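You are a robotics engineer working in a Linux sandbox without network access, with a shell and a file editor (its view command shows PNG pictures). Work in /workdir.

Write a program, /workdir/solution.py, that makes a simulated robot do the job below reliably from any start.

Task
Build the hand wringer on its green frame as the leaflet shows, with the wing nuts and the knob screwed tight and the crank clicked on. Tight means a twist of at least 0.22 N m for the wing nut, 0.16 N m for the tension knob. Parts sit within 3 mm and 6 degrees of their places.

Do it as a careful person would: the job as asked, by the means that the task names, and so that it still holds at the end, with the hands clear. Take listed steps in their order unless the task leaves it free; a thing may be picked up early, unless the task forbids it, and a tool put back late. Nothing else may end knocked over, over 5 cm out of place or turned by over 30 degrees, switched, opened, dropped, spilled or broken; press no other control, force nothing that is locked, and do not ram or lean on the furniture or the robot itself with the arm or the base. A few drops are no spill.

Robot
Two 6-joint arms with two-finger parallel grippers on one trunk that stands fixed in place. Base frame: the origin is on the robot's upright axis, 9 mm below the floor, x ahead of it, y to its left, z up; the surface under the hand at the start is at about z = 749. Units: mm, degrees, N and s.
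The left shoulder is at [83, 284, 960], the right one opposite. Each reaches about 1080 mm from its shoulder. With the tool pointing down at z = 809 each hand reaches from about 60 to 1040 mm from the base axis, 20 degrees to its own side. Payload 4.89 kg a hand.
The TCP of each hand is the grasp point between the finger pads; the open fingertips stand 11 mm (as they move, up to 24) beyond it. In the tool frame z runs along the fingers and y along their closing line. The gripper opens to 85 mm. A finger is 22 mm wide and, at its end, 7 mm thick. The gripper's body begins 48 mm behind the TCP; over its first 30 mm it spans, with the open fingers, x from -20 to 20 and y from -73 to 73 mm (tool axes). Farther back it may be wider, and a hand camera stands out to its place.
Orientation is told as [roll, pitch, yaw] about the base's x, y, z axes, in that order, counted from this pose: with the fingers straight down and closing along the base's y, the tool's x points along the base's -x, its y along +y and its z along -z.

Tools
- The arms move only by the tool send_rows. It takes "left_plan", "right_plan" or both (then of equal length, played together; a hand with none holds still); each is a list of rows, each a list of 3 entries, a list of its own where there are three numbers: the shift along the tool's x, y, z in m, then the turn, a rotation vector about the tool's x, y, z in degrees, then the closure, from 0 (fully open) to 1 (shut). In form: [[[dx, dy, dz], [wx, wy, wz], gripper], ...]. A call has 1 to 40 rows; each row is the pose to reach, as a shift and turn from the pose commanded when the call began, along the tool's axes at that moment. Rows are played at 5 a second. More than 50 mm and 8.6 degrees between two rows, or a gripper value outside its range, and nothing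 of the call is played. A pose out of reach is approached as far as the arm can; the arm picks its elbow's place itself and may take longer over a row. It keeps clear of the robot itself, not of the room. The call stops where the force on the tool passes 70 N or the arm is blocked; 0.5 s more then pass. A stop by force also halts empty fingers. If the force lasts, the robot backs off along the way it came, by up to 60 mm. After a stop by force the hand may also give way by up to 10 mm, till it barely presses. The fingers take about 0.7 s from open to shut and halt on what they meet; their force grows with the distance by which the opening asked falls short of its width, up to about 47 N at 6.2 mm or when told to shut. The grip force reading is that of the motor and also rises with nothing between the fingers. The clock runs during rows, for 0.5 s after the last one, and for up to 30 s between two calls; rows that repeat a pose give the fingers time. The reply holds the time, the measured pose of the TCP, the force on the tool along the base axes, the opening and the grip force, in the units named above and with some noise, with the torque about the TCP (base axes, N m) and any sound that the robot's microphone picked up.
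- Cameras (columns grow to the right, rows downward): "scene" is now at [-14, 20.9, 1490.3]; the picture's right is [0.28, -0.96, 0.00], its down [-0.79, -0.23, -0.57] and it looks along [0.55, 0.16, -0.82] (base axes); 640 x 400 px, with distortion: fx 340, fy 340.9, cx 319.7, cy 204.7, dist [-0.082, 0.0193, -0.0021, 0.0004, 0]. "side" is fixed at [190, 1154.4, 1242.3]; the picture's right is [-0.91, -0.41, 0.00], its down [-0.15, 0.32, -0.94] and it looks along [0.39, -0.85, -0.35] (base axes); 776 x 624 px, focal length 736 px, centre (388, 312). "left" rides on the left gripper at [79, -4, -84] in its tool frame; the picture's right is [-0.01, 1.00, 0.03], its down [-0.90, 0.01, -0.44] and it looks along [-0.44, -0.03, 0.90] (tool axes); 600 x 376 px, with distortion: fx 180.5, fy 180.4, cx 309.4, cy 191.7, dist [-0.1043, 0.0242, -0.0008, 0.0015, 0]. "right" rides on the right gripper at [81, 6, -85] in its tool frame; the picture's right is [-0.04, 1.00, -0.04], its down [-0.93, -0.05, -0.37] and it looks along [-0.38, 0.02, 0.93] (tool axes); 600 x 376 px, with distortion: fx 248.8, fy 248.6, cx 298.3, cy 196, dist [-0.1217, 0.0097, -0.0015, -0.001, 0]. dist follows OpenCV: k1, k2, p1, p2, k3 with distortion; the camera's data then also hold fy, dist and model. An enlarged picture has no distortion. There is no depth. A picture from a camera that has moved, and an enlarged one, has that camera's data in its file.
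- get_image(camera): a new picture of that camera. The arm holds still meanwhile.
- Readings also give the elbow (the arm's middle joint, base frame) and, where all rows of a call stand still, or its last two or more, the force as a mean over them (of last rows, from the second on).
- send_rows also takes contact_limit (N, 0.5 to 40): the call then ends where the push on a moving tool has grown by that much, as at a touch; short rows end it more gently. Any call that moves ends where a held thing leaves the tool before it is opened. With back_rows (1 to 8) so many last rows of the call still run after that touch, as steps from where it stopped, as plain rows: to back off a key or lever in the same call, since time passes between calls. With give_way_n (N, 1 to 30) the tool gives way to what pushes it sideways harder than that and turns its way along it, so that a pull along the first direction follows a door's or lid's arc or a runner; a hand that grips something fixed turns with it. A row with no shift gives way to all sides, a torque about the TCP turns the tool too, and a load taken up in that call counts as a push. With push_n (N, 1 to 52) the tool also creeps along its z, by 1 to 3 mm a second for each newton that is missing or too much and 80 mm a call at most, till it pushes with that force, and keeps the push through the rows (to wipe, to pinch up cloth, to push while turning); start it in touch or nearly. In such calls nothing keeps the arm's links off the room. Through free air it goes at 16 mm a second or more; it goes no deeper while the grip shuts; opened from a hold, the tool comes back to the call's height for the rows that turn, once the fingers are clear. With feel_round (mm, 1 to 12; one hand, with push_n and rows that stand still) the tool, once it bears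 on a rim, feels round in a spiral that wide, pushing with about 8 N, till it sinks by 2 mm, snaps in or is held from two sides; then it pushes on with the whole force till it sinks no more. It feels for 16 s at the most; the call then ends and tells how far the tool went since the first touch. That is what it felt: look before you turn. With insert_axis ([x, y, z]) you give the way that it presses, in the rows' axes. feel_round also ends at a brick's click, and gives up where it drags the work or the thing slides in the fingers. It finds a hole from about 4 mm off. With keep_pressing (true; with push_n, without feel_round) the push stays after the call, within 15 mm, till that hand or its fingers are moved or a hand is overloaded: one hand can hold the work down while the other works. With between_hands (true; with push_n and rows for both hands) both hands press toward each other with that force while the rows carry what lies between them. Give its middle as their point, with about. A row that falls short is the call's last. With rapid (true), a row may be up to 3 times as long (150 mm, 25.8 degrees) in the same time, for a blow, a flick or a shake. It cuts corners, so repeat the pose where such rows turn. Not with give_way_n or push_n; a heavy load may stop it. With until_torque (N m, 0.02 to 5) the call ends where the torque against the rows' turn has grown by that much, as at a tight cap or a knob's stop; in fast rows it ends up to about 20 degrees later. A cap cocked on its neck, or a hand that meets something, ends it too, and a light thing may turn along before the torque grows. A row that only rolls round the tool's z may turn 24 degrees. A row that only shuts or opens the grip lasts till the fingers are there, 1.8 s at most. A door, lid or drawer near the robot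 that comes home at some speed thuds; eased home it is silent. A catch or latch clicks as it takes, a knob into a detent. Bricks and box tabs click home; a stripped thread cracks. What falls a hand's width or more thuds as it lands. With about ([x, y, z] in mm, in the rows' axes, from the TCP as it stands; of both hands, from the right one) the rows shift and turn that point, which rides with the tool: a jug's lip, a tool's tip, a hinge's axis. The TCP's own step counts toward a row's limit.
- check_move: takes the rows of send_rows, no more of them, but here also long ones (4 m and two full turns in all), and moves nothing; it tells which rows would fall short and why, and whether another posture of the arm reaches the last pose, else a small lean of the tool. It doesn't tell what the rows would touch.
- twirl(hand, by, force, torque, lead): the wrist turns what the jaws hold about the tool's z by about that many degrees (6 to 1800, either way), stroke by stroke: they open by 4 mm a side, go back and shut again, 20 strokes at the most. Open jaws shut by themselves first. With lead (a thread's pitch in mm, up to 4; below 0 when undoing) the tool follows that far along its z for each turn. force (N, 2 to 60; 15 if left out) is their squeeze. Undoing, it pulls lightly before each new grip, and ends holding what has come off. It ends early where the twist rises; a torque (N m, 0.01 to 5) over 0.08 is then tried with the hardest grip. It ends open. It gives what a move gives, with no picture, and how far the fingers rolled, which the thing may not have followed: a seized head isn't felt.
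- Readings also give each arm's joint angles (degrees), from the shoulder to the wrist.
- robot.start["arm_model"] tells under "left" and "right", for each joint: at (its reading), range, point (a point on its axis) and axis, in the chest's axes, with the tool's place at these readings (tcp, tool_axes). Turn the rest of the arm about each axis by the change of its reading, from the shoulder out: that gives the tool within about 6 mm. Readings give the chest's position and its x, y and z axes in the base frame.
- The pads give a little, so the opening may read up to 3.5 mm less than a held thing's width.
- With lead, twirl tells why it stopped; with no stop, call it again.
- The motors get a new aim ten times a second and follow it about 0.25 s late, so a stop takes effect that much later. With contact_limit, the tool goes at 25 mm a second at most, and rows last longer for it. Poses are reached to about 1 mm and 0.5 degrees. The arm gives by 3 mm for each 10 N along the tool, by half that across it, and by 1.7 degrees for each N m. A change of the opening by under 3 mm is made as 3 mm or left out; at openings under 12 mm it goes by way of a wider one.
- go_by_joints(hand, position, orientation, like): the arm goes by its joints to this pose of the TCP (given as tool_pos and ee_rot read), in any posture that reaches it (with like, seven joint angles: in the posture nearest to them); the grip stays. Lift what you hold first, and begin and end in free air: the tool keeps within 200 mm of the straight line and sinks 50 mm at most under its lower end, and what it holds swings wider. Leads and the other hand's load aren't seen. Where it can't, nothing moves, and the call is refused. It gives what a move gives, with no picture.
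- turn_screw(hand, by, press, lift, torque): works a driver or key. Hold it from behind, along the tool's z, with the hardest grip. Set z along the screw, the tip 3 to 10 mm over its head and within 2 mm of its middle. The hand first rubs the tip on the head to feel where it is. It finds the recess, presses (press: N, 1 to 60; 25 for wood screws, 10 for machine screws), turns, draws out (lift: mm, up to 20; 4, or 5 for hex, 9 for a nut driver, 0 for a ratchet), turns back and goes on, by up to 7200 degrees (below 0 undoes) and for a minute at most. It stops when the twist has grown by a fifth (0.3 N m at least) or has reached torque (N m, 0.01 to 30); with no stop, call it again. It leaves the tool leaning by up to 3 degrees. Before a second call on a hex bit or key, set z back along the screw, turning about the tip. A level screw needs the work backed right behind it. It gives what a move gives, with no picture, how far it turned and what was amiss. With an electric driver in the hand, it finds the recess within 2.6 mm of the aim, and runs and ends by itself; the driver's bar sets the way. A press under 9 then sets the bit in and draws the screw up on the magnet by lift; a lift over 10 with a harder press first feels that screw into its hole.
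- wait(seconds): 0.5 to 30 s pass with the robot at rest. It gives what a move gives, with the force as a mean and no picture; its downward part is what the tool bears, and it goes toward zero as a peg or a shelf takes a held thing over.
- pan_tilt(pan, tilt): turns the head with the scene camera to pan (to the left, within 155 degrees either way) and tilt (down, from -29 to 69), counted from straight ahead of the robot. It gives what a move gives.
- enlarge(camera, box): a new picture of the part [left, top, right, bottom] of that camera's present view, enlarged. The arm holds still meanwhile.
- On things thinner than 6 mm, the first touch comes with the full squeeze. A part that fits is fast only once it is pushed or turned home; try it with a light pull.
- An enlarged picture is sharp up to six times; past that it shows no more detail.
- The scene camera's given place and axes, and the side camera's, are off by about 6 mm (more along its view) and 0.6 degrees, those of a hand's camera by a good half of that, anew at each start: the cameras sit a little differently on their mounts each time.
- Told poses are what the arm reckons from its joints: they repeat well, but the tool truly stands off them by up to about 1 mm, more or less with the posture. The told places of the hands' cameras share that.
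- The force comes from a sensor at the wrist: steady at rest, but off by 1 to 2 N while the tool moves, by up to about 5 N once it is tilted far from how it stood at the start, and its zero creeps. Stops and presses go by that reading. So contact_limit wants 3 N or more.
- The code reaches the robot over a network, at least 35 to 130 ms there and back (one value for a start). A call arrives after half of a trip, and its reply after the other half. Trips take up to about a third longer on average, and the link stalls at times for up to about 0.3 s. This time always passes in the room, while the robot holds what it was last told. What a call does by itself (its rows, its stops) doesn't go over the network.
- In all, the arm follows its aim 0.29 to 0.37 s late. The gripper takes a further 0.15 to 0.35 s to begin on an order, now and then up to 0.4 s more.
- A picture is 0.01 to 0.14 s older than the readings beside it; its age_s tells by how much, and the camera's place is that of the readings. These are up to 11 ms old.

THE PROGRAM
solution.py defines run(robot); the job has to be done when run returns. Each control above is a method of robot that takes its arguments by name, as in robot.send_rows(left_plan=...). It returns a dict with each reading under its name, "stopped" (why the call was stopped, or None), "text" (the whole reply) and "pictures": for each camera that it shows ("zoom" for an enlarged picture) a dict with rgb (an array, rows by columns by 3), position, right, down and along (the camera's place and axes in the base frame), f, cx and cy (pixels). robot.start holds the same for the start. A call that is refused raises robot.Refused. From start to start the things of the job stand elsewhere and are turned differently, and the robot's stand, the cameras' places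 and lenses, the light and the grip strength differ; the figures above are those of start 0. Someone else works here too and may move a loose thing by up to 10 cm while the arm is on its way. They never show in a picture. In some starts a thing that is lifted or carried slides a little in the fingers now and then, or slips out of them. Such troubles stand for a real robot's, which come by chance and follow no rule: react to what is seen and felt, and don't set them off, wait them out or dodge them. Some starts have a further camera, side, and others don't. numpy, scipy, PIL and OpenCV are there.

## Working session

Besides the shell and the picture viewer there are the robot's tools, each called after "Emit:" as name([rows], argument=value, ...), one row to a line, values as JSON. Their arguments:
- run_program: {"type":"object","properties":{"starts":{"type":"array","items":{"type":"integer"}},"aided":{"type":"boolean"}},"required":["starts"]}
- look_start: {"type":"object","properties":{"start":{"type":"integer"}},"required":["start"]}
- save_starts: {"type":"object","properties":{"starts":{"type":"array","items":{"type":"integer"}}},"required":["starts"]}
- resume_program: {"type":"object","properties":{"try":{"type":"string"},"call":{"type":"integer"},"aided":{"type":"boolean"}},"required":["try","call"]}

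Start 0 reads:
clock: 0.0
left_tool_pos: [600.3, 375.4, 1108.0]
left_ee_rot: [0.0, 0.0, 0.0]
left_contact_force: [0.0, 0.0, 0.0]
left_wrist_torque: [0.0, 0.0, 0.0]
left_finger_gap: 85.1
left_finger_force: 0.1
left_joint angles: [-9.6, 4.7, 0.0, 90.2, 94.9, 90.0, -9.6]
left_elbow: [95.1, 419.0, 1384.1]
right_tool_pos: [569.3, -210.4, 1143.2]
right_ee_rot: [0.0, 0.0, 0.0]
right_contact_force: [0.0, 0.0, 0.0]
right_wrist_torque: [0.0, 0.0, 0.0]
right_finger_gap: 85.1
right_finger_force: 0.1
right_joint angles: [8.3, 5.7, 0.0, 84.0, 89.7, 90.0, 8.3]
right_elbow: [100.9, -407.0, 1383.0]
chest position: [-0.2, 0.1, 960.0]
chest axes: [[1.0, 0.0, 0.0], [0.0, 1.0, 0.0], [0.0, 0.0, 1.0]]
head pan, tilt: [16.2, 55.4]
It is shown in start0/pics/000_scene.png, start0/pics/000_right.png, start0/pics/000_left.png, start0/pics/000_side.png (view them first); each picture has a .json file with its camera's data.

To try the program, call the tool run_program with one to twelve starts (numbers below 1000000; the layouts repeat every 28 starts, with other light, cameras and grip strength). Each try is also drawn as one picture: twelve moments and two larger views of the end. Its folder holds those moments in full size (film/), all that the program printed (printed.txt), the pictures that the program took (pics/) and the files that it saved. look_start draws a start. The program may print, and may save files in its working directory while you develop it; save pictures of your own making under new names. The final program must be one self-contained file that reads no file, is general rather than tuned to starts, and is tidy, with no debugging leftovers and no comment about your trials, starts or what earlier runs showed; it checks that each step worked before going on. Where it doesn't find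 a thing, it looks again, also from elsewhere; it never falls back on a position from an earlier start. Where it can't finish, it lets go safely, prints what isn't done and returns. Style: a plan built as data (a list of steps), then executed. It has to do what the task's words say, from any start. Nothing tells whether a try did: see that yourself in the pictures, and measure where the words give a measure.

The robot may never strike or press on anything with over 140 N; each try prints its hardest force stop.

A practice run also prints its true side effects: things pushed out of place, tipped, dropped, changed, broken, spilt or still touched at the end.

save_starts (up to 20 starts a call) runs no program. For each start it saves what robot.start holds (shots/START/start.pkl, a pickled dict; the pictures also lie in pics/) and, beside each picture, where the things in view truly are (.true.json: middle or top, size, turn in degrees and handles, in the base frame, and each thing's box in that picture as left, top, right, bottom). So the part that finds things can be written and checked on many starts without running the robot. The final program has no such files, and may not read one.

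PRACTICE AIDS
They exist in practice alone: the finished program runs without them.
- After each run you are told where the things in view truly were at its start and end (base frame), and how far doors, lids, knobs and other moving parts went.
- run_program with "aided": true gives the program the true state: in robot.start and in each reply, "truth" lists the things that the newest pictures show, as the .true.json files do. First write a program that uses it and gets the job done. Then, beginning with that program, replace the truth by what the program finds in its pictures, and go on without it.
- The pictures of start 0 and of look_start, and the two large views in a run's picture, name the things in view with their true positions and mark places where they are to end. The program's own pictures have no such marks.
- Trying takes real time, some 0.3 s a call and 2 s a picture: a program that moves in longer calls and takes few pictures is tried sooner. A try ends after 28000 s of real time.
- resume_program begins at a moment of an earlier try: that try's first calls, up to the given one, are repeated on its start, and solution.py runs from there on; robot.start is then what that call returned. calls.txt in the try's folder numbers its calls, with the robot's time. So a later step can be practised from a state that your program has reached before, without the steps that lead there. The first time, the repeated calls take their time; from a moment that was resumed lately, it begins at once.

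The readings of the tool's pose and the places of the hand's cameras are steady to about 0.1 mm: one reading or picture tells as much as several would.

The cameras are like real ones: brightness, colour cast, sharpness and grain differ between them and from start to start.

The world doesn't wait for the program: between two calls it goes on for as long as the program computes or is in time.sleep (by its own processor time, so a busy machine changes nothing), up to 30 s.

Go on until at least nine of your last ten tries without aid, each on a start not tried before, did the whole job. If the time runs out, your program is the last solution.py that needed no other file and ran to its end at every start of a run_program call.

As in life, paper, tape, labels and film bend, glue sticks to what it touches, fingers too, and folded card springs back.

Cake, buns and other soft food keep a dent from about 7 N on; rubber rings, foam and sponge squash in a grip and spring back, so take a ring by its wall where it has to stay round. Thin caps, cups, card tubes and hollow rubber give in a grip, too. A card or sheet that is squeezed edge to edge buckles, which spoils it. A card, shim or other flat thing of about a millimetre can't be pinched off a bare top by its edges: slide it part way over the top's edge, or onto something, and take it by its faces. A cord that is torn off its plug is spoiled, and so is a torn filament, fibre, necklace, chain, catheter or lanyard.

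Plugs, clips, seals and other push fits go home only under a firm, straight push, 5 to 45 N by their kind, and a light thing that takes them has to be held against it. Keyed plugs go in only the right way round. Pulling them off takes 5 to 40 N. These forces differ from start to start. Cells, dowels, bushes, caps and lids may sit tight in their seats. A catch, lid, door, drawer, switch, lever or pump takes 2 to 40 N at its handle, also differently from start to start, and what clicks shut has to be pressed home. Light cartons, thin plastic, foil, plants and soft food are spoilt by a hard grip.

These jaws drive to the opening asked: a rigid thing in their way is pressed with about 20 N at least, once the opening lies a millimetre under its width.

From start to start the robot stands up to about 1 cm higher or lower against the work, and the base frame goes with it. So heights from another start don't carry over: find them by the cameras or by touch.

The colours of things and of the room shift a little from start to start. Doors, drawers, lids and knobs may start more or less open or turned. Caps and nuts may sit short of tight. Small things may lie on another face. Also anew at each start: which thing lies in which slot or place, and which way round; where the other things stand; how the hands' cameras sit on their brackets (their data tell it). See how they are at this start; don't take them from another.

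```bash
cd /workdir && ls -laR . | head -50 && cat start0/pics/*.json | head -150; nproc; free -g; python3 -V; pip list 2>/dev/null | head -50
```

```text
.:
total 16
drwxr-xr-x  4 agent agent 4096 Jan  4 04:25 .
drwxr-xr-x 22 root  root  4096 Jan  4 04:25 ..
drwxr-xr-x  2 agent agent 4096 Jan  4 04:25 pics
drwxr-xr-x  3 agent agent 4096 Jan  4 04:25 start0

./pics:
total 8
drwxr-xr-x 2 agent agent 4096 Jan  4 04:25 .
drwxr-xr-x 4 agent agent 4096 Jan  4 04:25 ..

./start0:
total 12
drwxr-xr-x 3 agent agent 4096 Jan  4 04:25 .
drwxr-xr-x 4 agent agent 4096 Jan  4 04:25 ..
drwxr-xr-x 2 agent agent 4096 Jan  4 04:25 pics

./start0/pics:
total 1688
drwxr-xr-x 2 agent agent   4096 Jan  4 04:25 .
drwxr-xr-x 3 agent agent   4096 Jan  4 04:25 ..
-rw-r--r-- 1 agent agent    275 Jan  1  1970 000_left.json
-rw-r--r-- 1 agent agent 312801 Jan  1  1970 000_left.png
-rw-r--r-- 1 agent agent    276 Jan  1  1970 000_right.json
-rw-r--r-- 1 agent agent 344416 Jan  1  1970 000_right.png
-rw-r--r-- 1 agent agent    272 Jan  1  1970 000_scene.json
-rw-r--r-- 1 agent agent 389079 Jan  1  1970 000_scene.png
-rw-r--r-- 1 agent agent    198 Jan  1  1970 000_side.json
-rw-r--r-- 1 agent agent 647502 Jan  1  1970 000_side.png
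{"position": [522.7, 370.6, 1192.3], "right": [0.0062, 0.9997, -0.0248], "down": [0.8981, 0.0053, 0.4397], "along": [0.4397, -0.025, -0.8978], "f": 180.5, "cx": 309.4, "cy": 191.7, "fy": 180.4, "dist": [-0.1043, 0.0242, -0.0008, 0.0015, 0], "model": "radial", "age_s": 0.041}{"position": [488.7, -204.2, 1228.6], "right": [0.0395, 0.9984, 0.0416], "down": [0.9264, -0.0522, 0.3728], "along": [0.3744, 0.0238, -0.9269], "f": 248.8, "cx": 298.3, "cy": 196.0, "fy": 248.6, "dist": [-0.1217, 0.0097, -0.0015, -0.001, 0], "model": "radial", "age_s": 0.043}{"position": [-14.0, 20.9, 1490.3], "right": [0.2784, -0.9605, 0.0], "down": [-0.7903, -0.229, -0.5683], "along": [0.5458, 0.1582, -0.8228], "f": 340.0, "cx": 319.7, "cy": 204.7, "fy": 340.9, "dist": [-0.082, 0.0193, -0.0021, 0.0004, 0], "model": "radial", "age_s": 0.034}{"position": [190.0, 1154.4, 1242.3], "right": [-0.9099, -0.4149, 0.0], "down": [-0.1455, 0.3192, -0.9365], "along": [0.3885, -0.8521, -0.3508], "f": 736.3, "cx": 388.0, "cy": 312.0, "age_s": 0.073}2
               total        used        free      shared  buff/cache   available
Mem:               3           0           3           0           0           3
Swap:              0           0           0
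Python 3.13.15
```

View /workdir/start0/pics/000_scene.png

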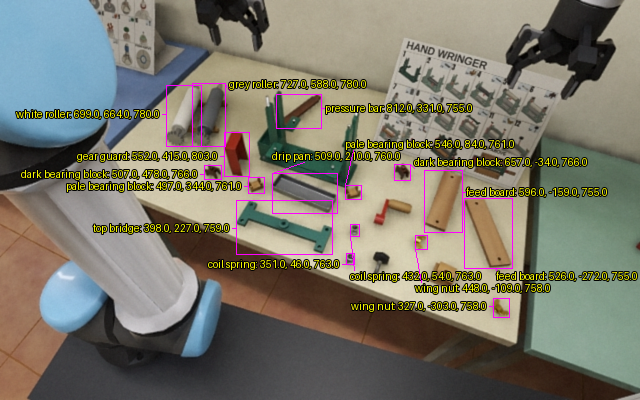

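View /workdir/start0/pics/000_right.png

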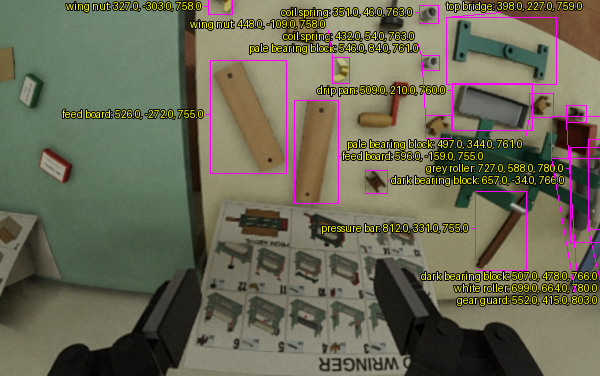

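View /workdir/start0/pics/000_left.png

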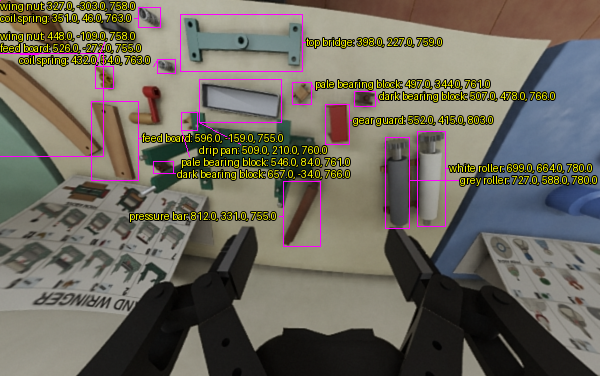

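View /workdir/start0/pics/000_side.png

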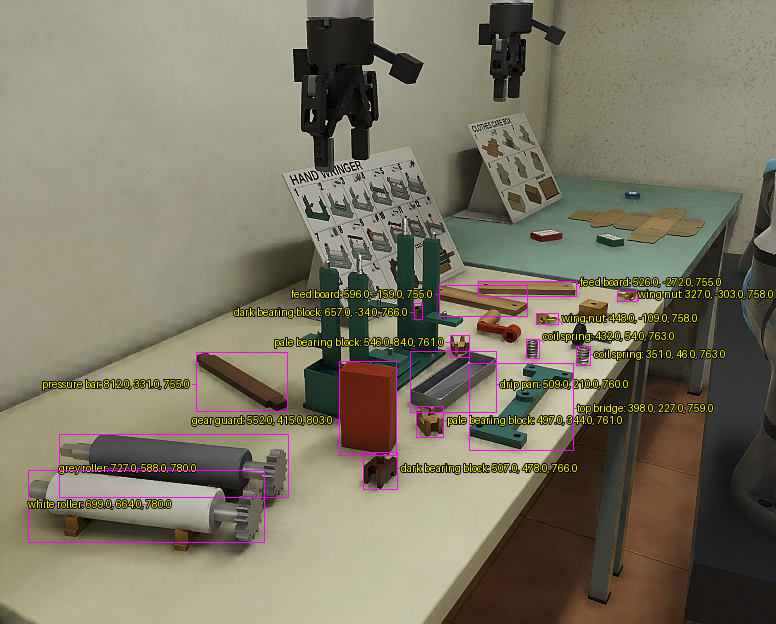

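Emit:
save_starts(starts=[0,1,2,3,4,5,6,7,8,9,10,11,12,13])

```text
shots/0: start.pkl, pics/000_scene.true.json, pics/000_right.true.json, pics/000_left.true.json, pics/000_side.true.json
shots/1: start.pkl, pics/000_scene.true.json, pics/000_right.true.json, pics/000_left.true.json, pics/000_side.true.json
shots/2: start.pkl, pics/000_scene.true.json, pics/000_right.true.json, pics/000_left.true.json, pics/000_side.true.json
shots/3: start.pkl, pics/000_scene.true.json, pics/000_right.true.json, pics/000_left.true.json, pics/000_side.true.json
shots/4: start.pkl, pics/000_scene.true.json, pics/000_right.true.json, pics/000_left.true.json, pics/000_side.true.json
shots/5: start.pkl, pics/000_scene.true.json, pics/000_right.true.json, pics/000_left.true.json, pics/000_side.true.json
shots/6: start.pkl, pics/000_scene.true.json, pics/000_right.true.json, pics/000_left.true.json, pics/000_side.true.json
shots/7: start.pkl, pics/000_scene.true.json, pics/000_right.true.json, pics/000_left.true.json, pics/000_side.true.json
shots/8: start.pkl, pics/000_scene.true.json, pics/000_right.true.json, pics/000_left.true.json, pics/000_side.true.json
shots/9: start.pkl, pics/000_scene.true.json, pics/000_right.true.json, pics/000_left.true.json, pics/000_side.true.json
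shots/10: start.pkl, pics/000_scene.true.json, pics/000_right.true.json, pics/000_left.true.json, pics/000_side.true.json
shots/11: start.pkl, pics/000_scene.true.json, pics/000_right.true.json, pics/000_left.true.json, pics/000_side.true.json
shots/12: start.pkl, pics/000_scene.true.json, pics/000_right.true.json, pics/000_left.true.json, pics/000_side.true.json
shots/13: start.pkl, pics/000_scene.true.json, pics/000_right.true.json, pics/000_left.true.json, pics/000_side.true.json
```

```bash
cd /workdir && ls -R shots | head -40; cat shots/0/pics/*scene.true.json; python3 -c "
import numpy, scipy, cv2, PIL; print(numpy.__version__, scipy.__version__, cv2.__version__, PIL.__version__)
import importlib
for m in ['torch','sklearn','skimage','matplotlib','numba','mujoco']:
    try: importlib.import_module(m); print(m,'yes')
    except Exception as e: print(m,'no')
"; which gcc g++ cc
```

```text
shots:
0
1
10
11
12
13
2
3
4
5
6
7
8
9

shots/0:
pics
start.pkl

shots/0/pics:
000_left.json
000_left.png
000_left.true.json
000_right.json
000_right.png
000_right.true.json
000_scene.json
000_scene.png
000_scene.true.json
000_side.json
000_side.png
000_side.true.json

shots/1:
pics
start.pkl

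shots/1/pics:
000_left.json
{"time_s": 0.0, "things": [{"name": "drip pan", "centre": [509.0, 210.0, 760.0], "size": [172.0, 52.0, 22.0], "yaw": -100.0, "tilt": 0, "foot_top_z": [749.0, 771.0], "box": [272, 173, 337, 213]}, {"name": "pale bearing block", "centre": [497.0, 344.0, 761.0], "size": [23.0, 36.0, 23.0], "yaw": -136.0, "tilt": 0, "foot_top_z": [749.0, 772.0], "box": [248, 177, 264, 193]}, {"name": "dark bearing block", "centre": [507.0, 478.0, 766.0], "size": [23.0, 36.0, 34.0], "yaw": 172.0, "tilt": 0, "foot_top_z": [749.0, 783.0], "box": [204, 165, 221, 179]}, {"name": "coil spring", "centre": [351.0, 46.0, 763.0], "size": [19.0, 18.0, 28.0], "yaw": -152.0, "tilt": 0, "foot_top_z": [749.0, 777.0], "box": [346, 253, 354, 264]}, {"name": "feed board", "centre": [596.0, -159.0, 755.0], "size": [194.0, 52.0, 12.0], "yaw": -10.0, "tilt": 0, "foot_top_z": [749.0, 761.0], "box": [424, 170, 462, 232]}, {"name": "pale bearing block", "centre": [546.0, 84.0, 761.0], "size": [23.0, 36.0, 23.0], "yaw": 33.0, "tilt": 0, "foot_top_z": [749.0, 772.0], "box": [345, 185, 361, 199]}, {"name": "dark bearing block", "centre": [657.0, -34.0, 766.0], "size": [23.0, 36.0, 34.0], "yaw": 129.0, "tilt": 0, "foot_top_z": [749.0, 783.0], "box": [394, 164, 410, 180]}, {"name": "coil spring", "centre": [432.0, 54.0, 763.0], "size": [19.0, 18.0, 28.0], "yaw": -59.0, "tilt": 0, "foot_top_z": [749.0, 777.0], "box": [350, 224, 359, 236]}, {"name": "feed board", "centre": [526.0, -272.0, 755.0], "size": [194.0, 52.0, 12.0], "yaw": 21.0, "tilt": 0, "foot_top_z": [749.0, 761.0], "box": [464, 198, 512, 268]}, {"name": "grey roller", "centre": [727.0, 588.0, 780.0], "size": [46.0, 46.0, 273.0], "yaw": 103.0, "tilt": 90, "foot_top_z": [756.0, 804.0], "box": [192, 83, 225, 146]}, {"name": "white roller",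 "centre": [699.0, 664.0, 780.0], "size": [46.0, 46.0, 253.0], "yaw": 103.0, "tilt": 90, "foot_top_z": [756.0, 804.0], "box": [166, 85, 201, 146]}, {"name": "pressure bar", "centre": [812.0, 331.0, 755.0], "size": [230.0, 30.0, 12.0], "yaw": 156.0, "tilt": 0, "foot_top_z": [749.0, 761.0], "box": [276, 94, 321, 128]}, {"name": "top bridge", "centre": [398.0, 227.0, 759.0], "size": [233.0, 72.0, 20.0], "yaw": -95.0, "tilt": 0, "foot_top_z": [749.0, 769.0], "box": [236, 200, 332, 254]}, {"name": "gear guard", "centre": [552.0, 415.0, 803.0], "size": [30.0, 64.0, 108.0], "yaw": -83.0, "tilt": 0, "foot_top_z": [749.0, 857.0], "box": [224, 132, 249, 176]}, {"name": "wing nut", "centre": [448.0, -109.0, 758.0], "size": [40.0, 18.0, 22.0], "yaw": -13.0, "tilt": 90, "foot_top_z": [749.0, 767.0], "box": [415, 235, 427, 249]}, {"name": "wing nut", "centre": [327.0, -303.0, 758.0], "size": [40.0, 18.0, 22.0], "yaw": 42.0, "tilt": 90, "foot_top_z": [749.0, 767.0], "box": [493, 298, 509, 317]}]}2.3.5 1.16.1 4.12.0 12.3.0
torch no
sklearn no
skimage no
matplotlib no
numba no
mujoco yeswhich: no gcc in (/usr/local/sbin:/usr/local/bin:/usr/sbin:/usr/bin:/sbin:/bin)
which: no g++ in (/usr/local/sbin:/usr/local/bin:/usr/sbin:/usr/bin:/sbin:/bin)
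which: no cc in (/usr/local/sbin:/usr/local/bin:/usr/sbin:/usr/bin:/sbin:/bin)
```

```bash
cd /workdir && python3 -c "
import pickle, numpy as np
s=pickle.load(open('shots/0/start.pkl','rb'))
for k,v in s.items():
    if k=='pictures':
        for c,p in v.items(): print(c,{a:(b if a!='rgb' else b.shape) for a,b in p.items()})
    else: print(k,':',v)
"
for i in 0 1; do for c in scene left right side; do python3 -c "
import json
d=json.load(open('shots/$i/pics/000_$c.true.json'))
print('$i $c', d.keys(), [t['name'] for t in d['things']])"; done; done
```

```text
stopped : None
text : clock: 0.0
left_tool_pos: [600.3, 375.4, 1108.0]
left_ee_rot: [0.0, 0.0, 0.0]
left_contact_force: [0.0, 0.0, 0.0]
left_wrist_torque: [0.0, 0.0, 0.0]
left_finger_gap: 85.1
left_finger_force: 0.1
left_joint angles: [-9.6, 4.7, 0.0, 90.2, 94.9, 90.0, -9.6]
left_elbow: [95.1, 419.0, 1384.1]
right_tool_pos: [569.3, -210.4, 1143.2]
right_ee_rot: [0.0, 0.0, 0.0]
right_contact_force: [0.0, 0.0, 0.0]
right_wrist_torque: [0.0, 0.0, 0.0]
right_finger_gap: 85.1
right_finger_force: 0.1
right_joint angles: [8.3, 5.7, 0.0, 84.0, 89.7, 90.0, 8.3]
right_elbow: [100.9, -407.0, 1383.0]
chest position: [-0.2, 0.1, 960.0]
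chest axes: [[1.0, 0.0, 0.0], [0.0, 1.0, 0.0], [0.0, 0.0, 1.0]]
head pan, tilt: [16.2, 55.4]
clock : 0.0
left_tool_pos : [600.3, 375.4, 1108.0]
left_ee_rot : [0.0, 0.0, 0.0]
left_contact_force : [0.0, 0.0, 0.0]
left_wrist_torque : [0.0, 0.0, 0.0]
left_finger_gap : 85.1
left_finger_force : 0.1
left_joint angles : [-9.6, 4.7, 0.0, 90.2, 94.9, 90.0, -9.6]
left_elbow : [95.1, 419.0, 1384.1]
right_tool_pos : [569.3, -210.4, 1143.2]
right_ee_rot : [0.0, 0.0, 0.0]
right_contact_force : [0.0, 0.0, 0.0]
right_wrist_torque : [0.0, 0.0, 0.0]
right_finger_gap : 85.1
right_finger_force : 0.1
right_joint angles : [8.3, 5.7, 0.0, 84.0, 89.7, 90.0, 8.3]
right_elbow : [100.9, -407.0, 1383.0]
chest position : [-0.2, 0.1, 960.0]
chest axes : [[1.0, 0.0, 0.0], [0.0, 1.0, 0.0], [0.0, 0.0, 1.0]]
head pan, tilt : [16.2, 55.4]
scene {'position': array([ -14. ,   20.9, 1490.3]), 'right': array([ 0.2784, -0.9605,  0.    ]), 'down': array([-0.7903, -0.229 , -0.5683]), 'along': array([ 0.5458,  0.1582, -0.8228]), 'f': 340.0, 'cx': 319.7, 'cy': 204.7, 'fy': 340.9, 'dist': array([-0.082 ,  0.0193, -0.0021,  0.0004,  0.    ]), 'model': 'radial', 'age_s': 0.034, 'rgb': (400, 640, 3)}
right {'position': array([ 488.7, -204.2, 1228.6]), 'right': array([0.0395, 0.9984, 0.0416]), 'down': array([ 0.9264, -0.0522,  0.3728]), 'along': array([ 0.3744,  0.0238, -0.9269]), 'f': 248.8, 'cx': 298.3, 'cy': 196.0, 'fy': 248.6, 'dist': array([-0.1217,  0.0097, -0.0015, -0.001 ,  0.    ]), 'model': 'radial', 'age_s': 0.043, 'rgb': (376, 600, 3)}
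left {'position': array([ 522.7,  370.6, 1192.3]), 'right': array([ 0.0062,  0.9997, -0.0248]), 'down': array([0.8981, 0.0053, 0.4397]), 'along': array([ 0.4397, -0.025 , -0.8978]), 'f': 180.5, 'cx': 309.4, 'cy': 191.7, 'fy': 180.4, 'dist': array([-0.1043,  0.0242, -0.0008,  0.0015,  0.    ]), 'model': 'radial', 'age_s': 0.041, 'rgb': (376, 600, 3)}
side {'position': array([ 190. , 1154.4, 1242.3]), 'right': array([-0.9099, -0.4149,  0.    ]), 'down': array([-0.1455,  0.3192, -0.9365]), 'along': array([ 0.3885, -0.8521, -0.3508]), 'f': 736.3, 'cx': 388.0, 'cy': 312.0, 'age_s': 0.073, 'rgb': (624, 776, 3)}
arm_model : {'left': {'at': [-9.59, 4.69, 0.0, 90.21, 94.9, 89.99, -9.58], 'range': [[-170.0, 170.0], [-95.0, 112.0], [0.0, 0.0], [2.0, 164.0], [-66.0, 273.0], [-170.0, 170.0], [-175.0, 175.0]], 'point': [[60.0, 420.0, 0.0], [83.0, 283.9, 0.0], [83.0, 283.9, 0.0], [95.5, 418.9, 423.6], [480.6, 484.0, 390.1], [501.7, 358.8, 390.1], [600.3, 375.4, 290.1]], 'axis': [[0.0, 0.0, -1.0], [-0.1667, 0.986, 0.0], [0.0, 0.0, 0.0], [-0.1667, 0.986, 0.0], [0.1667, -0.986, 0.0], [0.986, 0.1667, 0.0], [0.0, 0.0002, 1.0]], 'slides': [False, False, False, False, False, False, False], 'tcp': [600.3, 375.4, 148.0], 'tool_axes': [[-1.0, -0.0002, 0.0], [-0.0002, 1.0, -0.0002], [0.0, -0.0002, -1.0]]}, 'right': {'at': [8.3, 5.69, 0.0, 83.96, 89.66, 90.01, 8.28], 'range': [[-170.0, 170.0], [-95.0, 112.0], [0.0, 0.0], [2.0, 164.0], [-66.0, 273.0], [-170.0, 170.0], [-175.0, 175.0]], 'point': [[60.0, -420.0, 0.0], [40.1, -283.4, 0.0], [40.1, -283.4, 0.0], [100.7, -407.0, 422.9], [488.6, -350.4, 425.2], [470.3, -224.7, 425.2], [569.2, -210.3, 325.2]], 'axis': [[0.0, 0.0, 1.0], [-0.1443, 0.9895, 0.0], [0.0, 0.0, 0.0], [-0.1443, 0.9895, 0.0], [0.1443, -0.9895, 0.0], [-0.9895, -0.1443, 0.0], [0.0, -0.0002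, -1.0]], 'slides': [False, False, False, False, False, False, False], 'tcp': [569.2, -210.4, 183.2], 'tool_axes': [[-1.0, -0.0003, 0.0], [-0.0003, 1.0, -0.0002], [0.0, -0.0002, -1.0]]}}
0 scene dict_keys(['time_s', 'things']) ['drip pan', 'pale bearing block', 'dark bearing block', 'coil spring', 'feed board', 'pale bearing block', 'dark bearing block', 'coil spring', 'feed board', 'grey roller', 'white roller', 'pressure bar', 'top bridge', 'gear guard', 'wing nut', 'wing nut']
0 left dict_keys(['time_s', 'things']) ['drip pan', 'pale bearing block', 'dark bearing block', 'coil spring', 'feed board', 'pale bearing block', 'dark bearing block', 'coil spring', 'feed board', 'grey roller', 'white roller', 'pressure bar', 'top bridge', 'gear guard', 'wing nut', 'wing nut']
0 right dict_keys(['time_s', 'things']) ['drip pan', 'pale bearing block', 'dark bearing block', 'coil spring', 'feed board', 'pale bearing block', 'dark bearing block', 'coil spring', 'feed board', 'grey roller', 'white roller', 'pressure bar', 'top bridge', 'gear guard', 'wing nut', 'wing nut']
0 side dict_keys(['time_s', 'things']) ['drip pan', 'pale bearing block', 'dark bearing block', 'coil spring', 'feed board', 'pale bearing block', 'dark bearing block', 'coil spring', 'feed board', 'grey roller', 'white roller', 'pressure bar', 'top bridge', 'gear guard', 'wing nut', 'wing nut']
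1 scene dict_keys(['time_s', 'things']) ['drip pan', 'pale bearing block', 'dark bearing block', 'coil spring', 'feed board', 'pale bearing block', 'dark bearing block', 'coil spring', 'feed board', 'grey roller', 'white roller', 'pressure bar', 'top bridge', 'gear guard', 'wing nut', 'wing nut']
1 left dict_keys(['time_s', 'things']) ['drip pan', 'pale bearing block', 'dark bearing block', 'coil spring', 'feed board', 'pale bearing block', 'dark bearing block', 'coil spring', 'feed board', 'grey roller', 'white roller', 'pressure bar', 'top bridge', 'gear guard', 'wing nut', 'wing nut']
1 right dict_keys(['time_s', 'things']) ['drip pan', 'pale bearing block', 'dark bearing block', 'coil spring', 'feed board', 'pale bearing block', 'dark bearing block', 'coil spring', 'feed board', 'grey roller', 'white roller', 'pressure bar', 'top bridge', 'gear guard', 'wing nut', 'wing nut']
1 side dict_keys(['time_s', 'things']) ['drip pan', 'pale bearing block', 'dark bearing block', 'coil spring', 'feed board', 'pale bearing block', 'dark bearing block', 'coil spring', 'feed board', 'grey roller', 'white roller', 'pressure bar', 'top bridge', 'gear guard', 'wing nut', 'wing nut']
```

Emit:
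save_starts(starts=[14,15,16,17,18,19,20,21,22,23,24,25,26,27])

```text
shots/14: start.pkl, pics/000_scene.true.json, pics/000_right.true.json, pics/000_left.true.json, pics/000_side.true.json
shots/15: start.pkl, pics/000_scene.true.json, pics/000_right.true.json, pics/000_left.true.json, pics/000_side.true.json
shots/16: start.pkl, pics/000_scene.true.json, pics/000_right.true.json, pics/000_left.true.json, pics/000_side.true.json
shots/17: start.pkl, pics/000_scene.true.json, pics/000_right.true.json, pics/000_left.true.json, pics/000_side.true.json
shots/18: start.pkl, pics/000_scene.true.json, pics/000_right.true.json, pics/000_left.true.json, pics/000_side.true.json
shots/19: start.pkl, pics/000_scene.true.json, pics/000_right.true.json, pics/000_left.true.json, pics/000_side.true.json
shots/20: start.pkl, pics/000_scene.true.json, pics/000_right.true.json, pics/000_left.true.json, pics/000_side.true.json
shots/21: start.pkl, pics/000_scene.true.json, pics/000_right.true.json, pics/000_left.true.json, pics/000_side.true.json
shots/22: start.pkl, pics/000_scene.true.json, pics/000_right.true.json, pics/000_left.true.json, pics/000_side.true.json
shots/23: start.pkl, pics/000_scene.true.json, pics/000_right.true.json, pics/000_left.true.json, pics/000_side.true.json
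shots/24: start.pkl, pics/000_scene.true.json, pics/000_right.true.json, pics/000_left.true.json, pics/000_side.true.json
shots/25: start.pkl, pics/000_scene.true.json, pics/000_right.true.json, pics/000_left.true.json, pics/000_side.true.json
shots/26: start.pkl, pics/000_scene.true.json, pics/000_right.true.json, pics/000_left.true.json, pics/000_side.true.json
shots/27: start.pkl, pics/000_scene.true.json, pics/000_right.true.json, pics/000_left.true.json, pics/000_side.true.json
```

```bash
cd /workdir && cat > solution.py <<'EOF'
import numpy as np
from PIL import Image
def run(robot):
    r = robot.enlarge(camera="scene", box=[370, 30, 570, 190])
    print(r['text']); print({k:(v if k!='rgb' else v.shape) for k,v in r['pictures']['zoom'].items()})
    r = robot.enlarge(camera="right", box=[170, 190, 460, 376])
    print({k:(v if k!='rgb' else v.shape) for k,v in r['pictures']['zoom'].items()})
    r = robot.enlarge(camera="side", box=[270, 130, 480, 300])
    r = robot.enlarge(camera="side", box=[280, 200, 500, 430])
    r = robot.enlarge(camera="scene", box=[240, 80, 380, 200])
    r = robot.enlarge(camera="scene", box=[330, 150, 530, 320])
    r = robot.get_image(camera="scene")
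    print(r['text'])
    print(dir(robot))
EOF
python3 - <<'EOF'
from PIL import Image
import glob
for k in range(2):
    W=Image.new('RGB',(640*3,400*5))
    for i in range(14):
        im=Image.open(f'/workdir/shots/{k*14+i}/pics/000_scene.png')
        W.paste(im,((i%3)*640,(i//3)*400))
    W.save(f'/workdir/pics/all_scene{k}.png')
EOF
```

```text
(no output)
```

Emit:
run_program(starts=[0], aided=true)

```text
start 0: the program ran to its end; ended at 0 s after 7 calls; force stops 0; side effects: none; picture: runs/003_start0/film.png
truly, at the start (base frame, mm): drip pan middle [509.0, 210.0, 760.0], turned -100.0 degrees; pale bearing block middle [497.0, 344.0, 761.0], turned -136.0 degrees; dark bearing block middle [507.0, 478.0, 766.0], turned 172.0 degrees; coil spring middle [351.0, 46.0, 763.0], turned -152.0 degrees; feed board middle [596.0, -159.0, 755.0], turned -10.0 degrees; pale bearing block middle [546.0, 84.0, 761.0], turned 33.0 degrees; dark bearing block middle [657.0, -34.0, 766.0], turned 129.0 degrees; coil spring middle [432.0, 54.0, 763.0], turned -59.0 degrees; feed board middle [526.0, -272.0, 755.0], turned 21.0 degrees; grey roller middle [727.0, 588.0, 780.0], turned 103.0 degrees; white roller middle [699.0, 664.0, 780.0], turned 103.0 degrees; pressure bar middle [812.0, 331.0, 755.0], turned 156.0 degrees; top bridge middle [398.0, 227.0, 759.0], turned -95.0 degrees; gear guard middle [552.0, 415.0, 803.0], turned -83.0 degrees; wing nut middle [448.0, -109.0, 758.0], turned -13.0 degrees; wing nut middle [327.0, -303.0, 758.0], turned 42.0 degrees
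truly, at the end (base frame, mm): drip pan middle [509.0, 210.0, 760.0], turned -100.0 degrees; pale bearing block middle [497.0, 344.0, 761.0], turned -136.0 degrees; dark bearing block middle [507.0, 478.0, 766.0], turned 172.0 degrees; coil spring middle [351.0, 46.0, 763.0], turned -152.0 degrees; feed board middle [596.0, -159.0, 755.0], turned -10.0 degrees; pale bearing block middle [546.0, 84.0, 761.0], turned 33.0 degrees; dark bearing block middle [657.0, -34.0, 766.0], turned 129.0 degrees; coil spring middle [432.0, 54.0, 763.0], turned -59.0 degrees; feed board middle [526.0, -272.0, 755.0], turned 21.0 degrees; grey roller middle [727.0, 588.0, 780.0], turned 103.0 degrees; white roller middle [699.0, 664.0, 780.0], turned 103.0 degrees; pressure bar middle [812.0, 331.0, 755.0], turned 156.0 degrees; top bridge middle [398.0, 227.0, 759.0], turned -95.0 degrees; gear guard middle [552.0, 415.0, 803.0], turned -83.0 degrees; wing nut middle [448.0, -109.0, 758.0], turned -13.0 degrees; wing nut middle [327.0, -303.0, 758.0], turned 42.0 degrees
2.35 times; it has an f, cx and cy of its own
{'position': array([ -13.9,   20.9, 1490.3]), 'right': array([ 0.2784, -0.9605,  0.    ]), 'down': array([-0.7903, -0.229 , -0.5683]), 'along': array([ 0.5458,  0.1582, -0.8228]), 'f': 797.7, 'cx': -49.9, 'cy': 431.1, 'age_s': 0.037, 'rgb': (397, 640, 3)}
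{'position': array([ 488.7, -204.3, 1228.5]), 'right': array([0.0394, 0.9984, 0.0417]), 'down': array([ 0.9266, -0.0521,  0.3725]), 'along': array([ 0.374 ,  0.0239, -0.9271]), 'f': 430.3, 'cx': 260.8, 'cy': 10.6, 'age_s': 0.053, 'rgb': (377, 600, 3)}
taken
['Refused', '__class__', '__copy__', '__deepcopy__', '__delattr__', '__dict__', '__dir__', '__doc__', '__eq__', '__firstlineno__', '__format__', '__ge__', '__getattr__', '__getattribute__', '__getstate__', '__gt__', '__hash__', '__init__', '__init_subclass__', '__le__', '__lt__', '__module__', '__ne__', '__new__', '__reduce__', '__reduce_ex__', '__repr__', '__setattr__', '__sizeof__', '__static_attributes__', '__str__', '__subclasshook__', '__weakref__', '_answer', '_n', 'start']
```

View /workdir/pics/all_scene0.png

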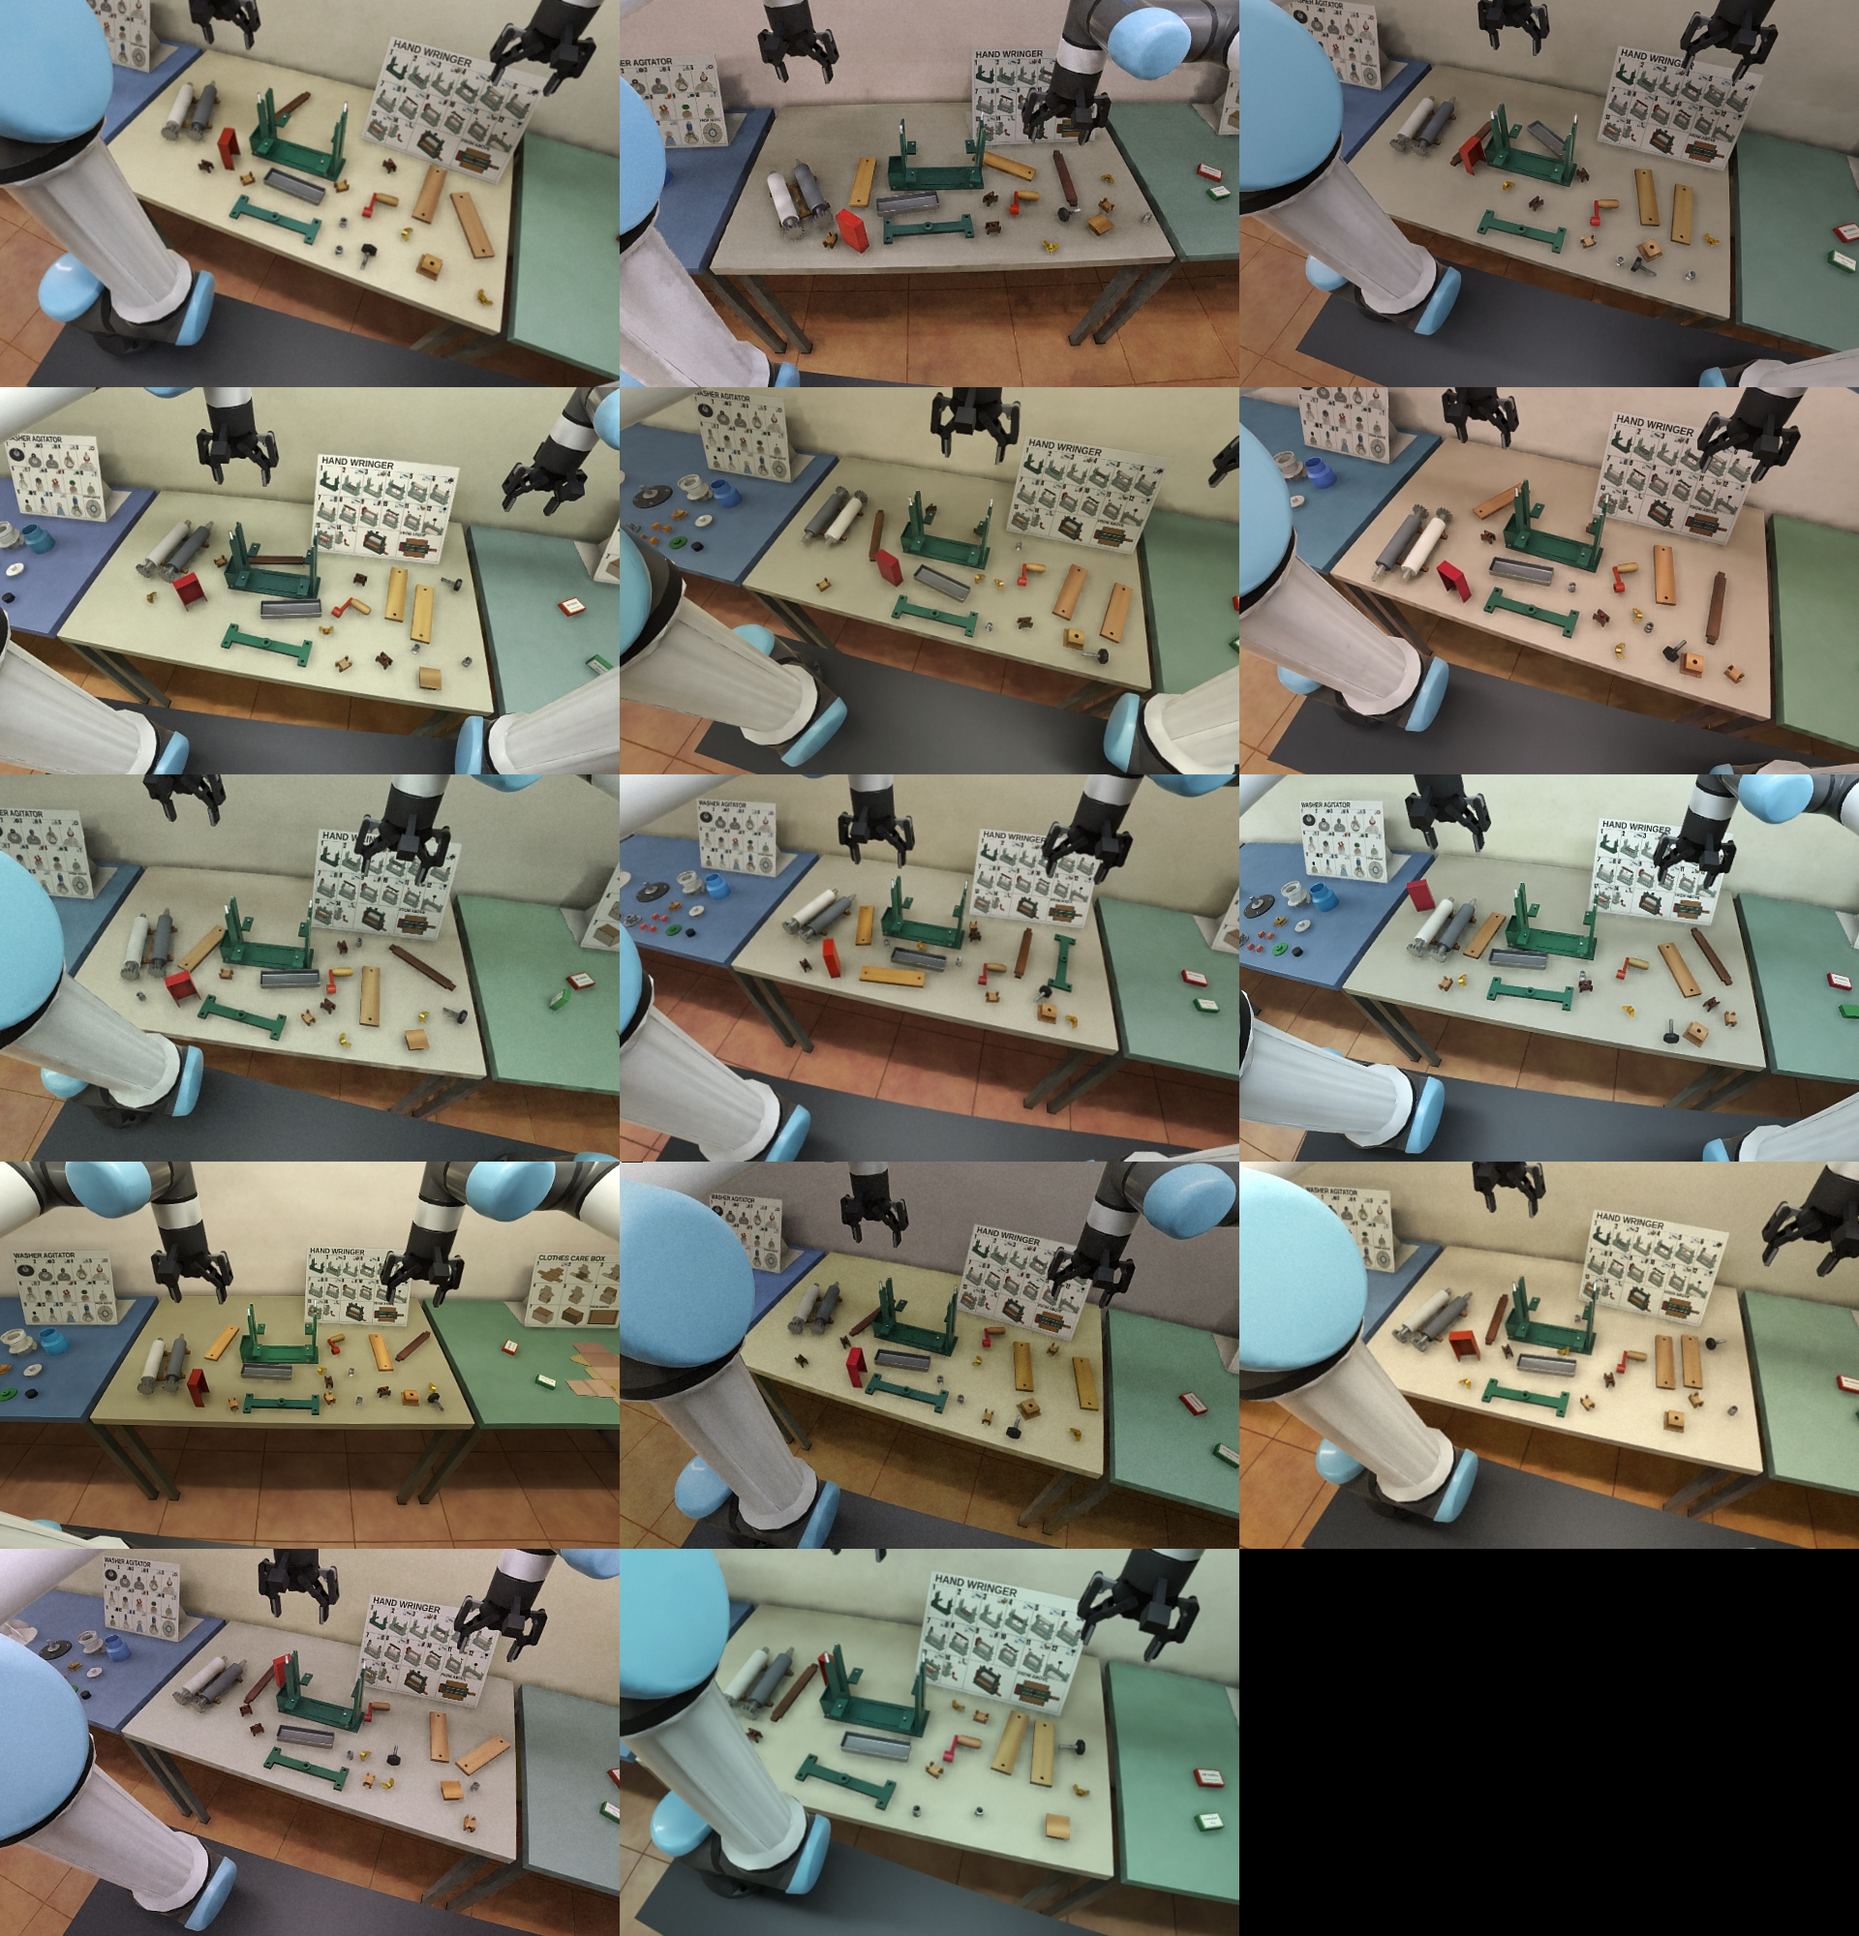

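```bash
cd /workdir && ls runs/003_start0 runs/003_start0/pics; cat runs/003_start0/printed.txt | head -30; cat runs/003_start0/calls.txt; ls runs
```

```text
runs/003_start0:
calls.txt
film
film.png
pics
printed.txt
solution.py

runs/003_start0/pics:
000_left.json
000_left.png
000_right.json
000_right.png
000_scene.json
000_scene.png
000_side.json
000_side.png
001_zoom.json
001_zoom.png
002_zoom.json
002_zoom.png
003_zoom.json
003_zoom.png
004_zoom.json
004_zoom.png
005_zoom.json
005_zoom.png
006_zoom.json
006_zoom.png
007_scene.json
007_scene.png
2.35 times; it has an f, cx and cy of its own
{'position': array([ -13.9,   20.9, 1490.3]), 'right': array([ 0.2784, -0.9605,  0.    ]), 'down': array([-0.7903, -0.229 , -0.5683]), 'along': array([ 0.5458,  0.1582, -0.8228]), 'f': 797.7, 'cx': -49.9, 'cy': 431.1, 'age_s': 0.037, 'rgb': (397, 640, 3)}
{'position': array([ 488.7, -204.3, 1228.5]), 'right': array([0.0394, 0.9984, 0.0417]), 'down': array([ 0.9266, -0.0521,  0.3725]), 'along': array([ 0.374 ,  0.0239, -0.9271]), 'f': 430.3, 'cx': 260.8, 'cy': 10.6, 'age_s': 0.053, 'rgb': (377, 600, 3)}
taken
['Refused', '__class__', '__copy__', '__deepcopy__', '__delattr__', '__dict__', '__dir__', '__doc__', '__eq__', '__firstlineno__', '__format__', '__ge__', '__getattr__', '__getattribute__', '__getstate__', '__gt__', '__hash__', '__init__', '__init_subclass__', '__le__', '__lt__', '__module__', '__ne__', '__new__', '__reduce__', '__reduce_ex__', '__repr__', '__setattr__', '__sizeof__', '__static_attributes__', '__str__', '__subclasshook__', '__weakref__', '_answer', '_n', 'start']
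1 0.1 s enlarge
2 0.1 s enlarge
3 0.1 s enlarge
4 0.2 s enlarge
5 0.3 s enlarge
6 0.3 s enlarge
7 0.4 s get_image
003_start0
```

View /workdir/runs/003_start0/pics/001_zoom.png

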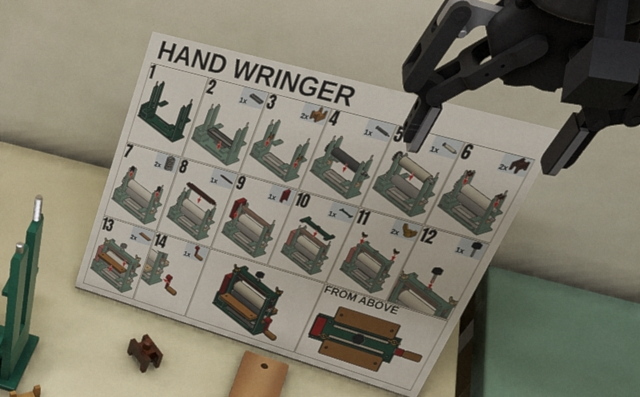

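View /workdir/runs/003_start0/pics/004_zoom.png

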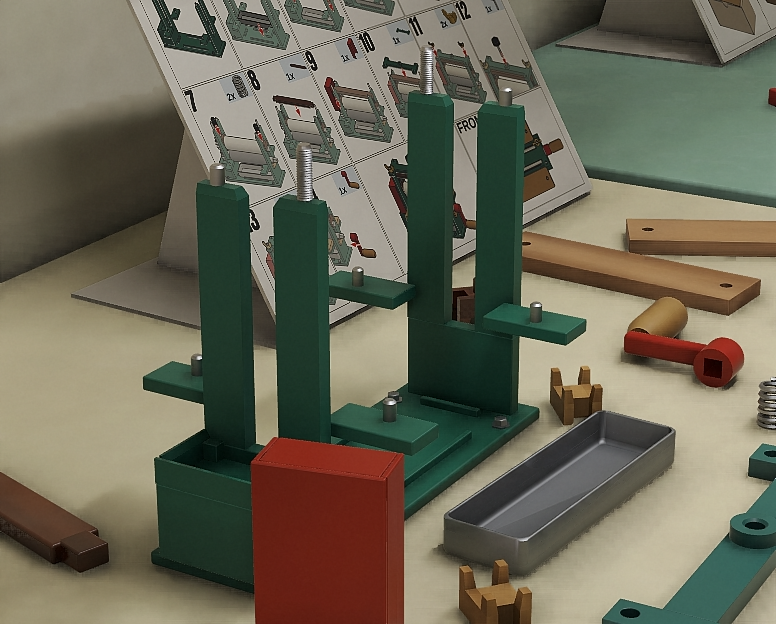

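```bash
mkdir -p /workdir/dev && cd /workdir && cat > dev/base0.py <<'EOF'
import numpy as np, cv2, pickle, time
from scipy.spatial.transform import Rotation as Rot
R0 = np.diag([-1., 1., -1.])
def rpy2R(rpy):
    return Rot.from_euler('xyz', rpy, degrees=True).as_matrix() @ R0
def R2rpy(R):
    return Rot.from_matrix(R @ R0).as_euler('xyz', degrees=True)
class Bot:
    def __init__(s, robot):
        s.r = robot; s.last = robot.start; s.grip = {'left':0., 'right':0.}
    def upd(s, rep):
        if 'left_tool_pos' in rep: s.last = rep
        return rep
    def pose(s, h):
        return np.array(s.last[h+'_tool_pos'], float), rpy2R(s.last[h+'_ee_rot'])
    def move(s, h, p, R=None, g=None, step=45., astep=8., **kw):
        p0, Ra = s.pose(h)
        if R is None: R = Ra
        if g is not None: s.grip[h] = g
        d = Ra.T @ (np.array(p, float) - p0); w = Rot.from_matrix(Ra.T @ R).as_rotvec(degrees=True)
        n = int(max(1, np.ceil(np.linalg.norm(d)/step), np.ceil(np.linalg.norm(w)/astep)))
        rows = [[list(d*k/n/1000), list(w*k/n), s.grip[h]] for k in range(1, n+1)]
        return s.upd(s.r.send_rows(**{h+'_plan': rows}, **kw))
def proj(c, P):
    P = np.atleast_2d(P) - c['position']
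    x = P@c['right']/(P@c['along']); y = P@c['down']/(P@c['along'])
    if c.get('dist') is not None:
        k1,k2,p1,p2,k3 = c['dist']; r2 = x*x+y*y; q = 1+k1*r2+k2*r2*r2+k3*r2**3
        x, y = x*q+2*p1*x*y+p2*(r2+2*x*x), y*q+p1*(r2+2*y*y)+2*p2*x*y
    return np.stack([c['f']*x+c['cx'], c.get('fy', c['f'])*y+c['cy']], 1)
EOF
cat dev/base0.py > solution.py; cat >> solution.py <<'EOF'
def run(robot):
    b = Bot(robot)
    r = b.move('right', [560, -150, 1000], rpy2R([0, -40, 0]))
    print(r['text'], r.keys(), r['pictures'].keys())
    r = robot.get_image(camera='right')
    print(r.keys())
    for box in ([150,20,450,208],):
        robot.enlarge(camera='right', box=box)
    r = b.move('right', [450, -450, 1100], rpy2R([0, 0, 0]))
    r = robot.pan_tilt(pan=-10, tilt=38)
    print(r['text'])
    r = robot.get_image(camera='scene')
    c = r['pictures']['scene']
    uv = proj(c, [[800,-150,870]])[0]; print(uv)
    for dx in (-45, 45):
        for dy in (-35, 20):
            robot.enlarge(camera='scene', box=[int(uv[0]+dx-53), int(uv[1]+dy-33), int(uv[0]+dx+53), int(uv[1]+dy+33)])
EOF
```

```text
(no output)
```

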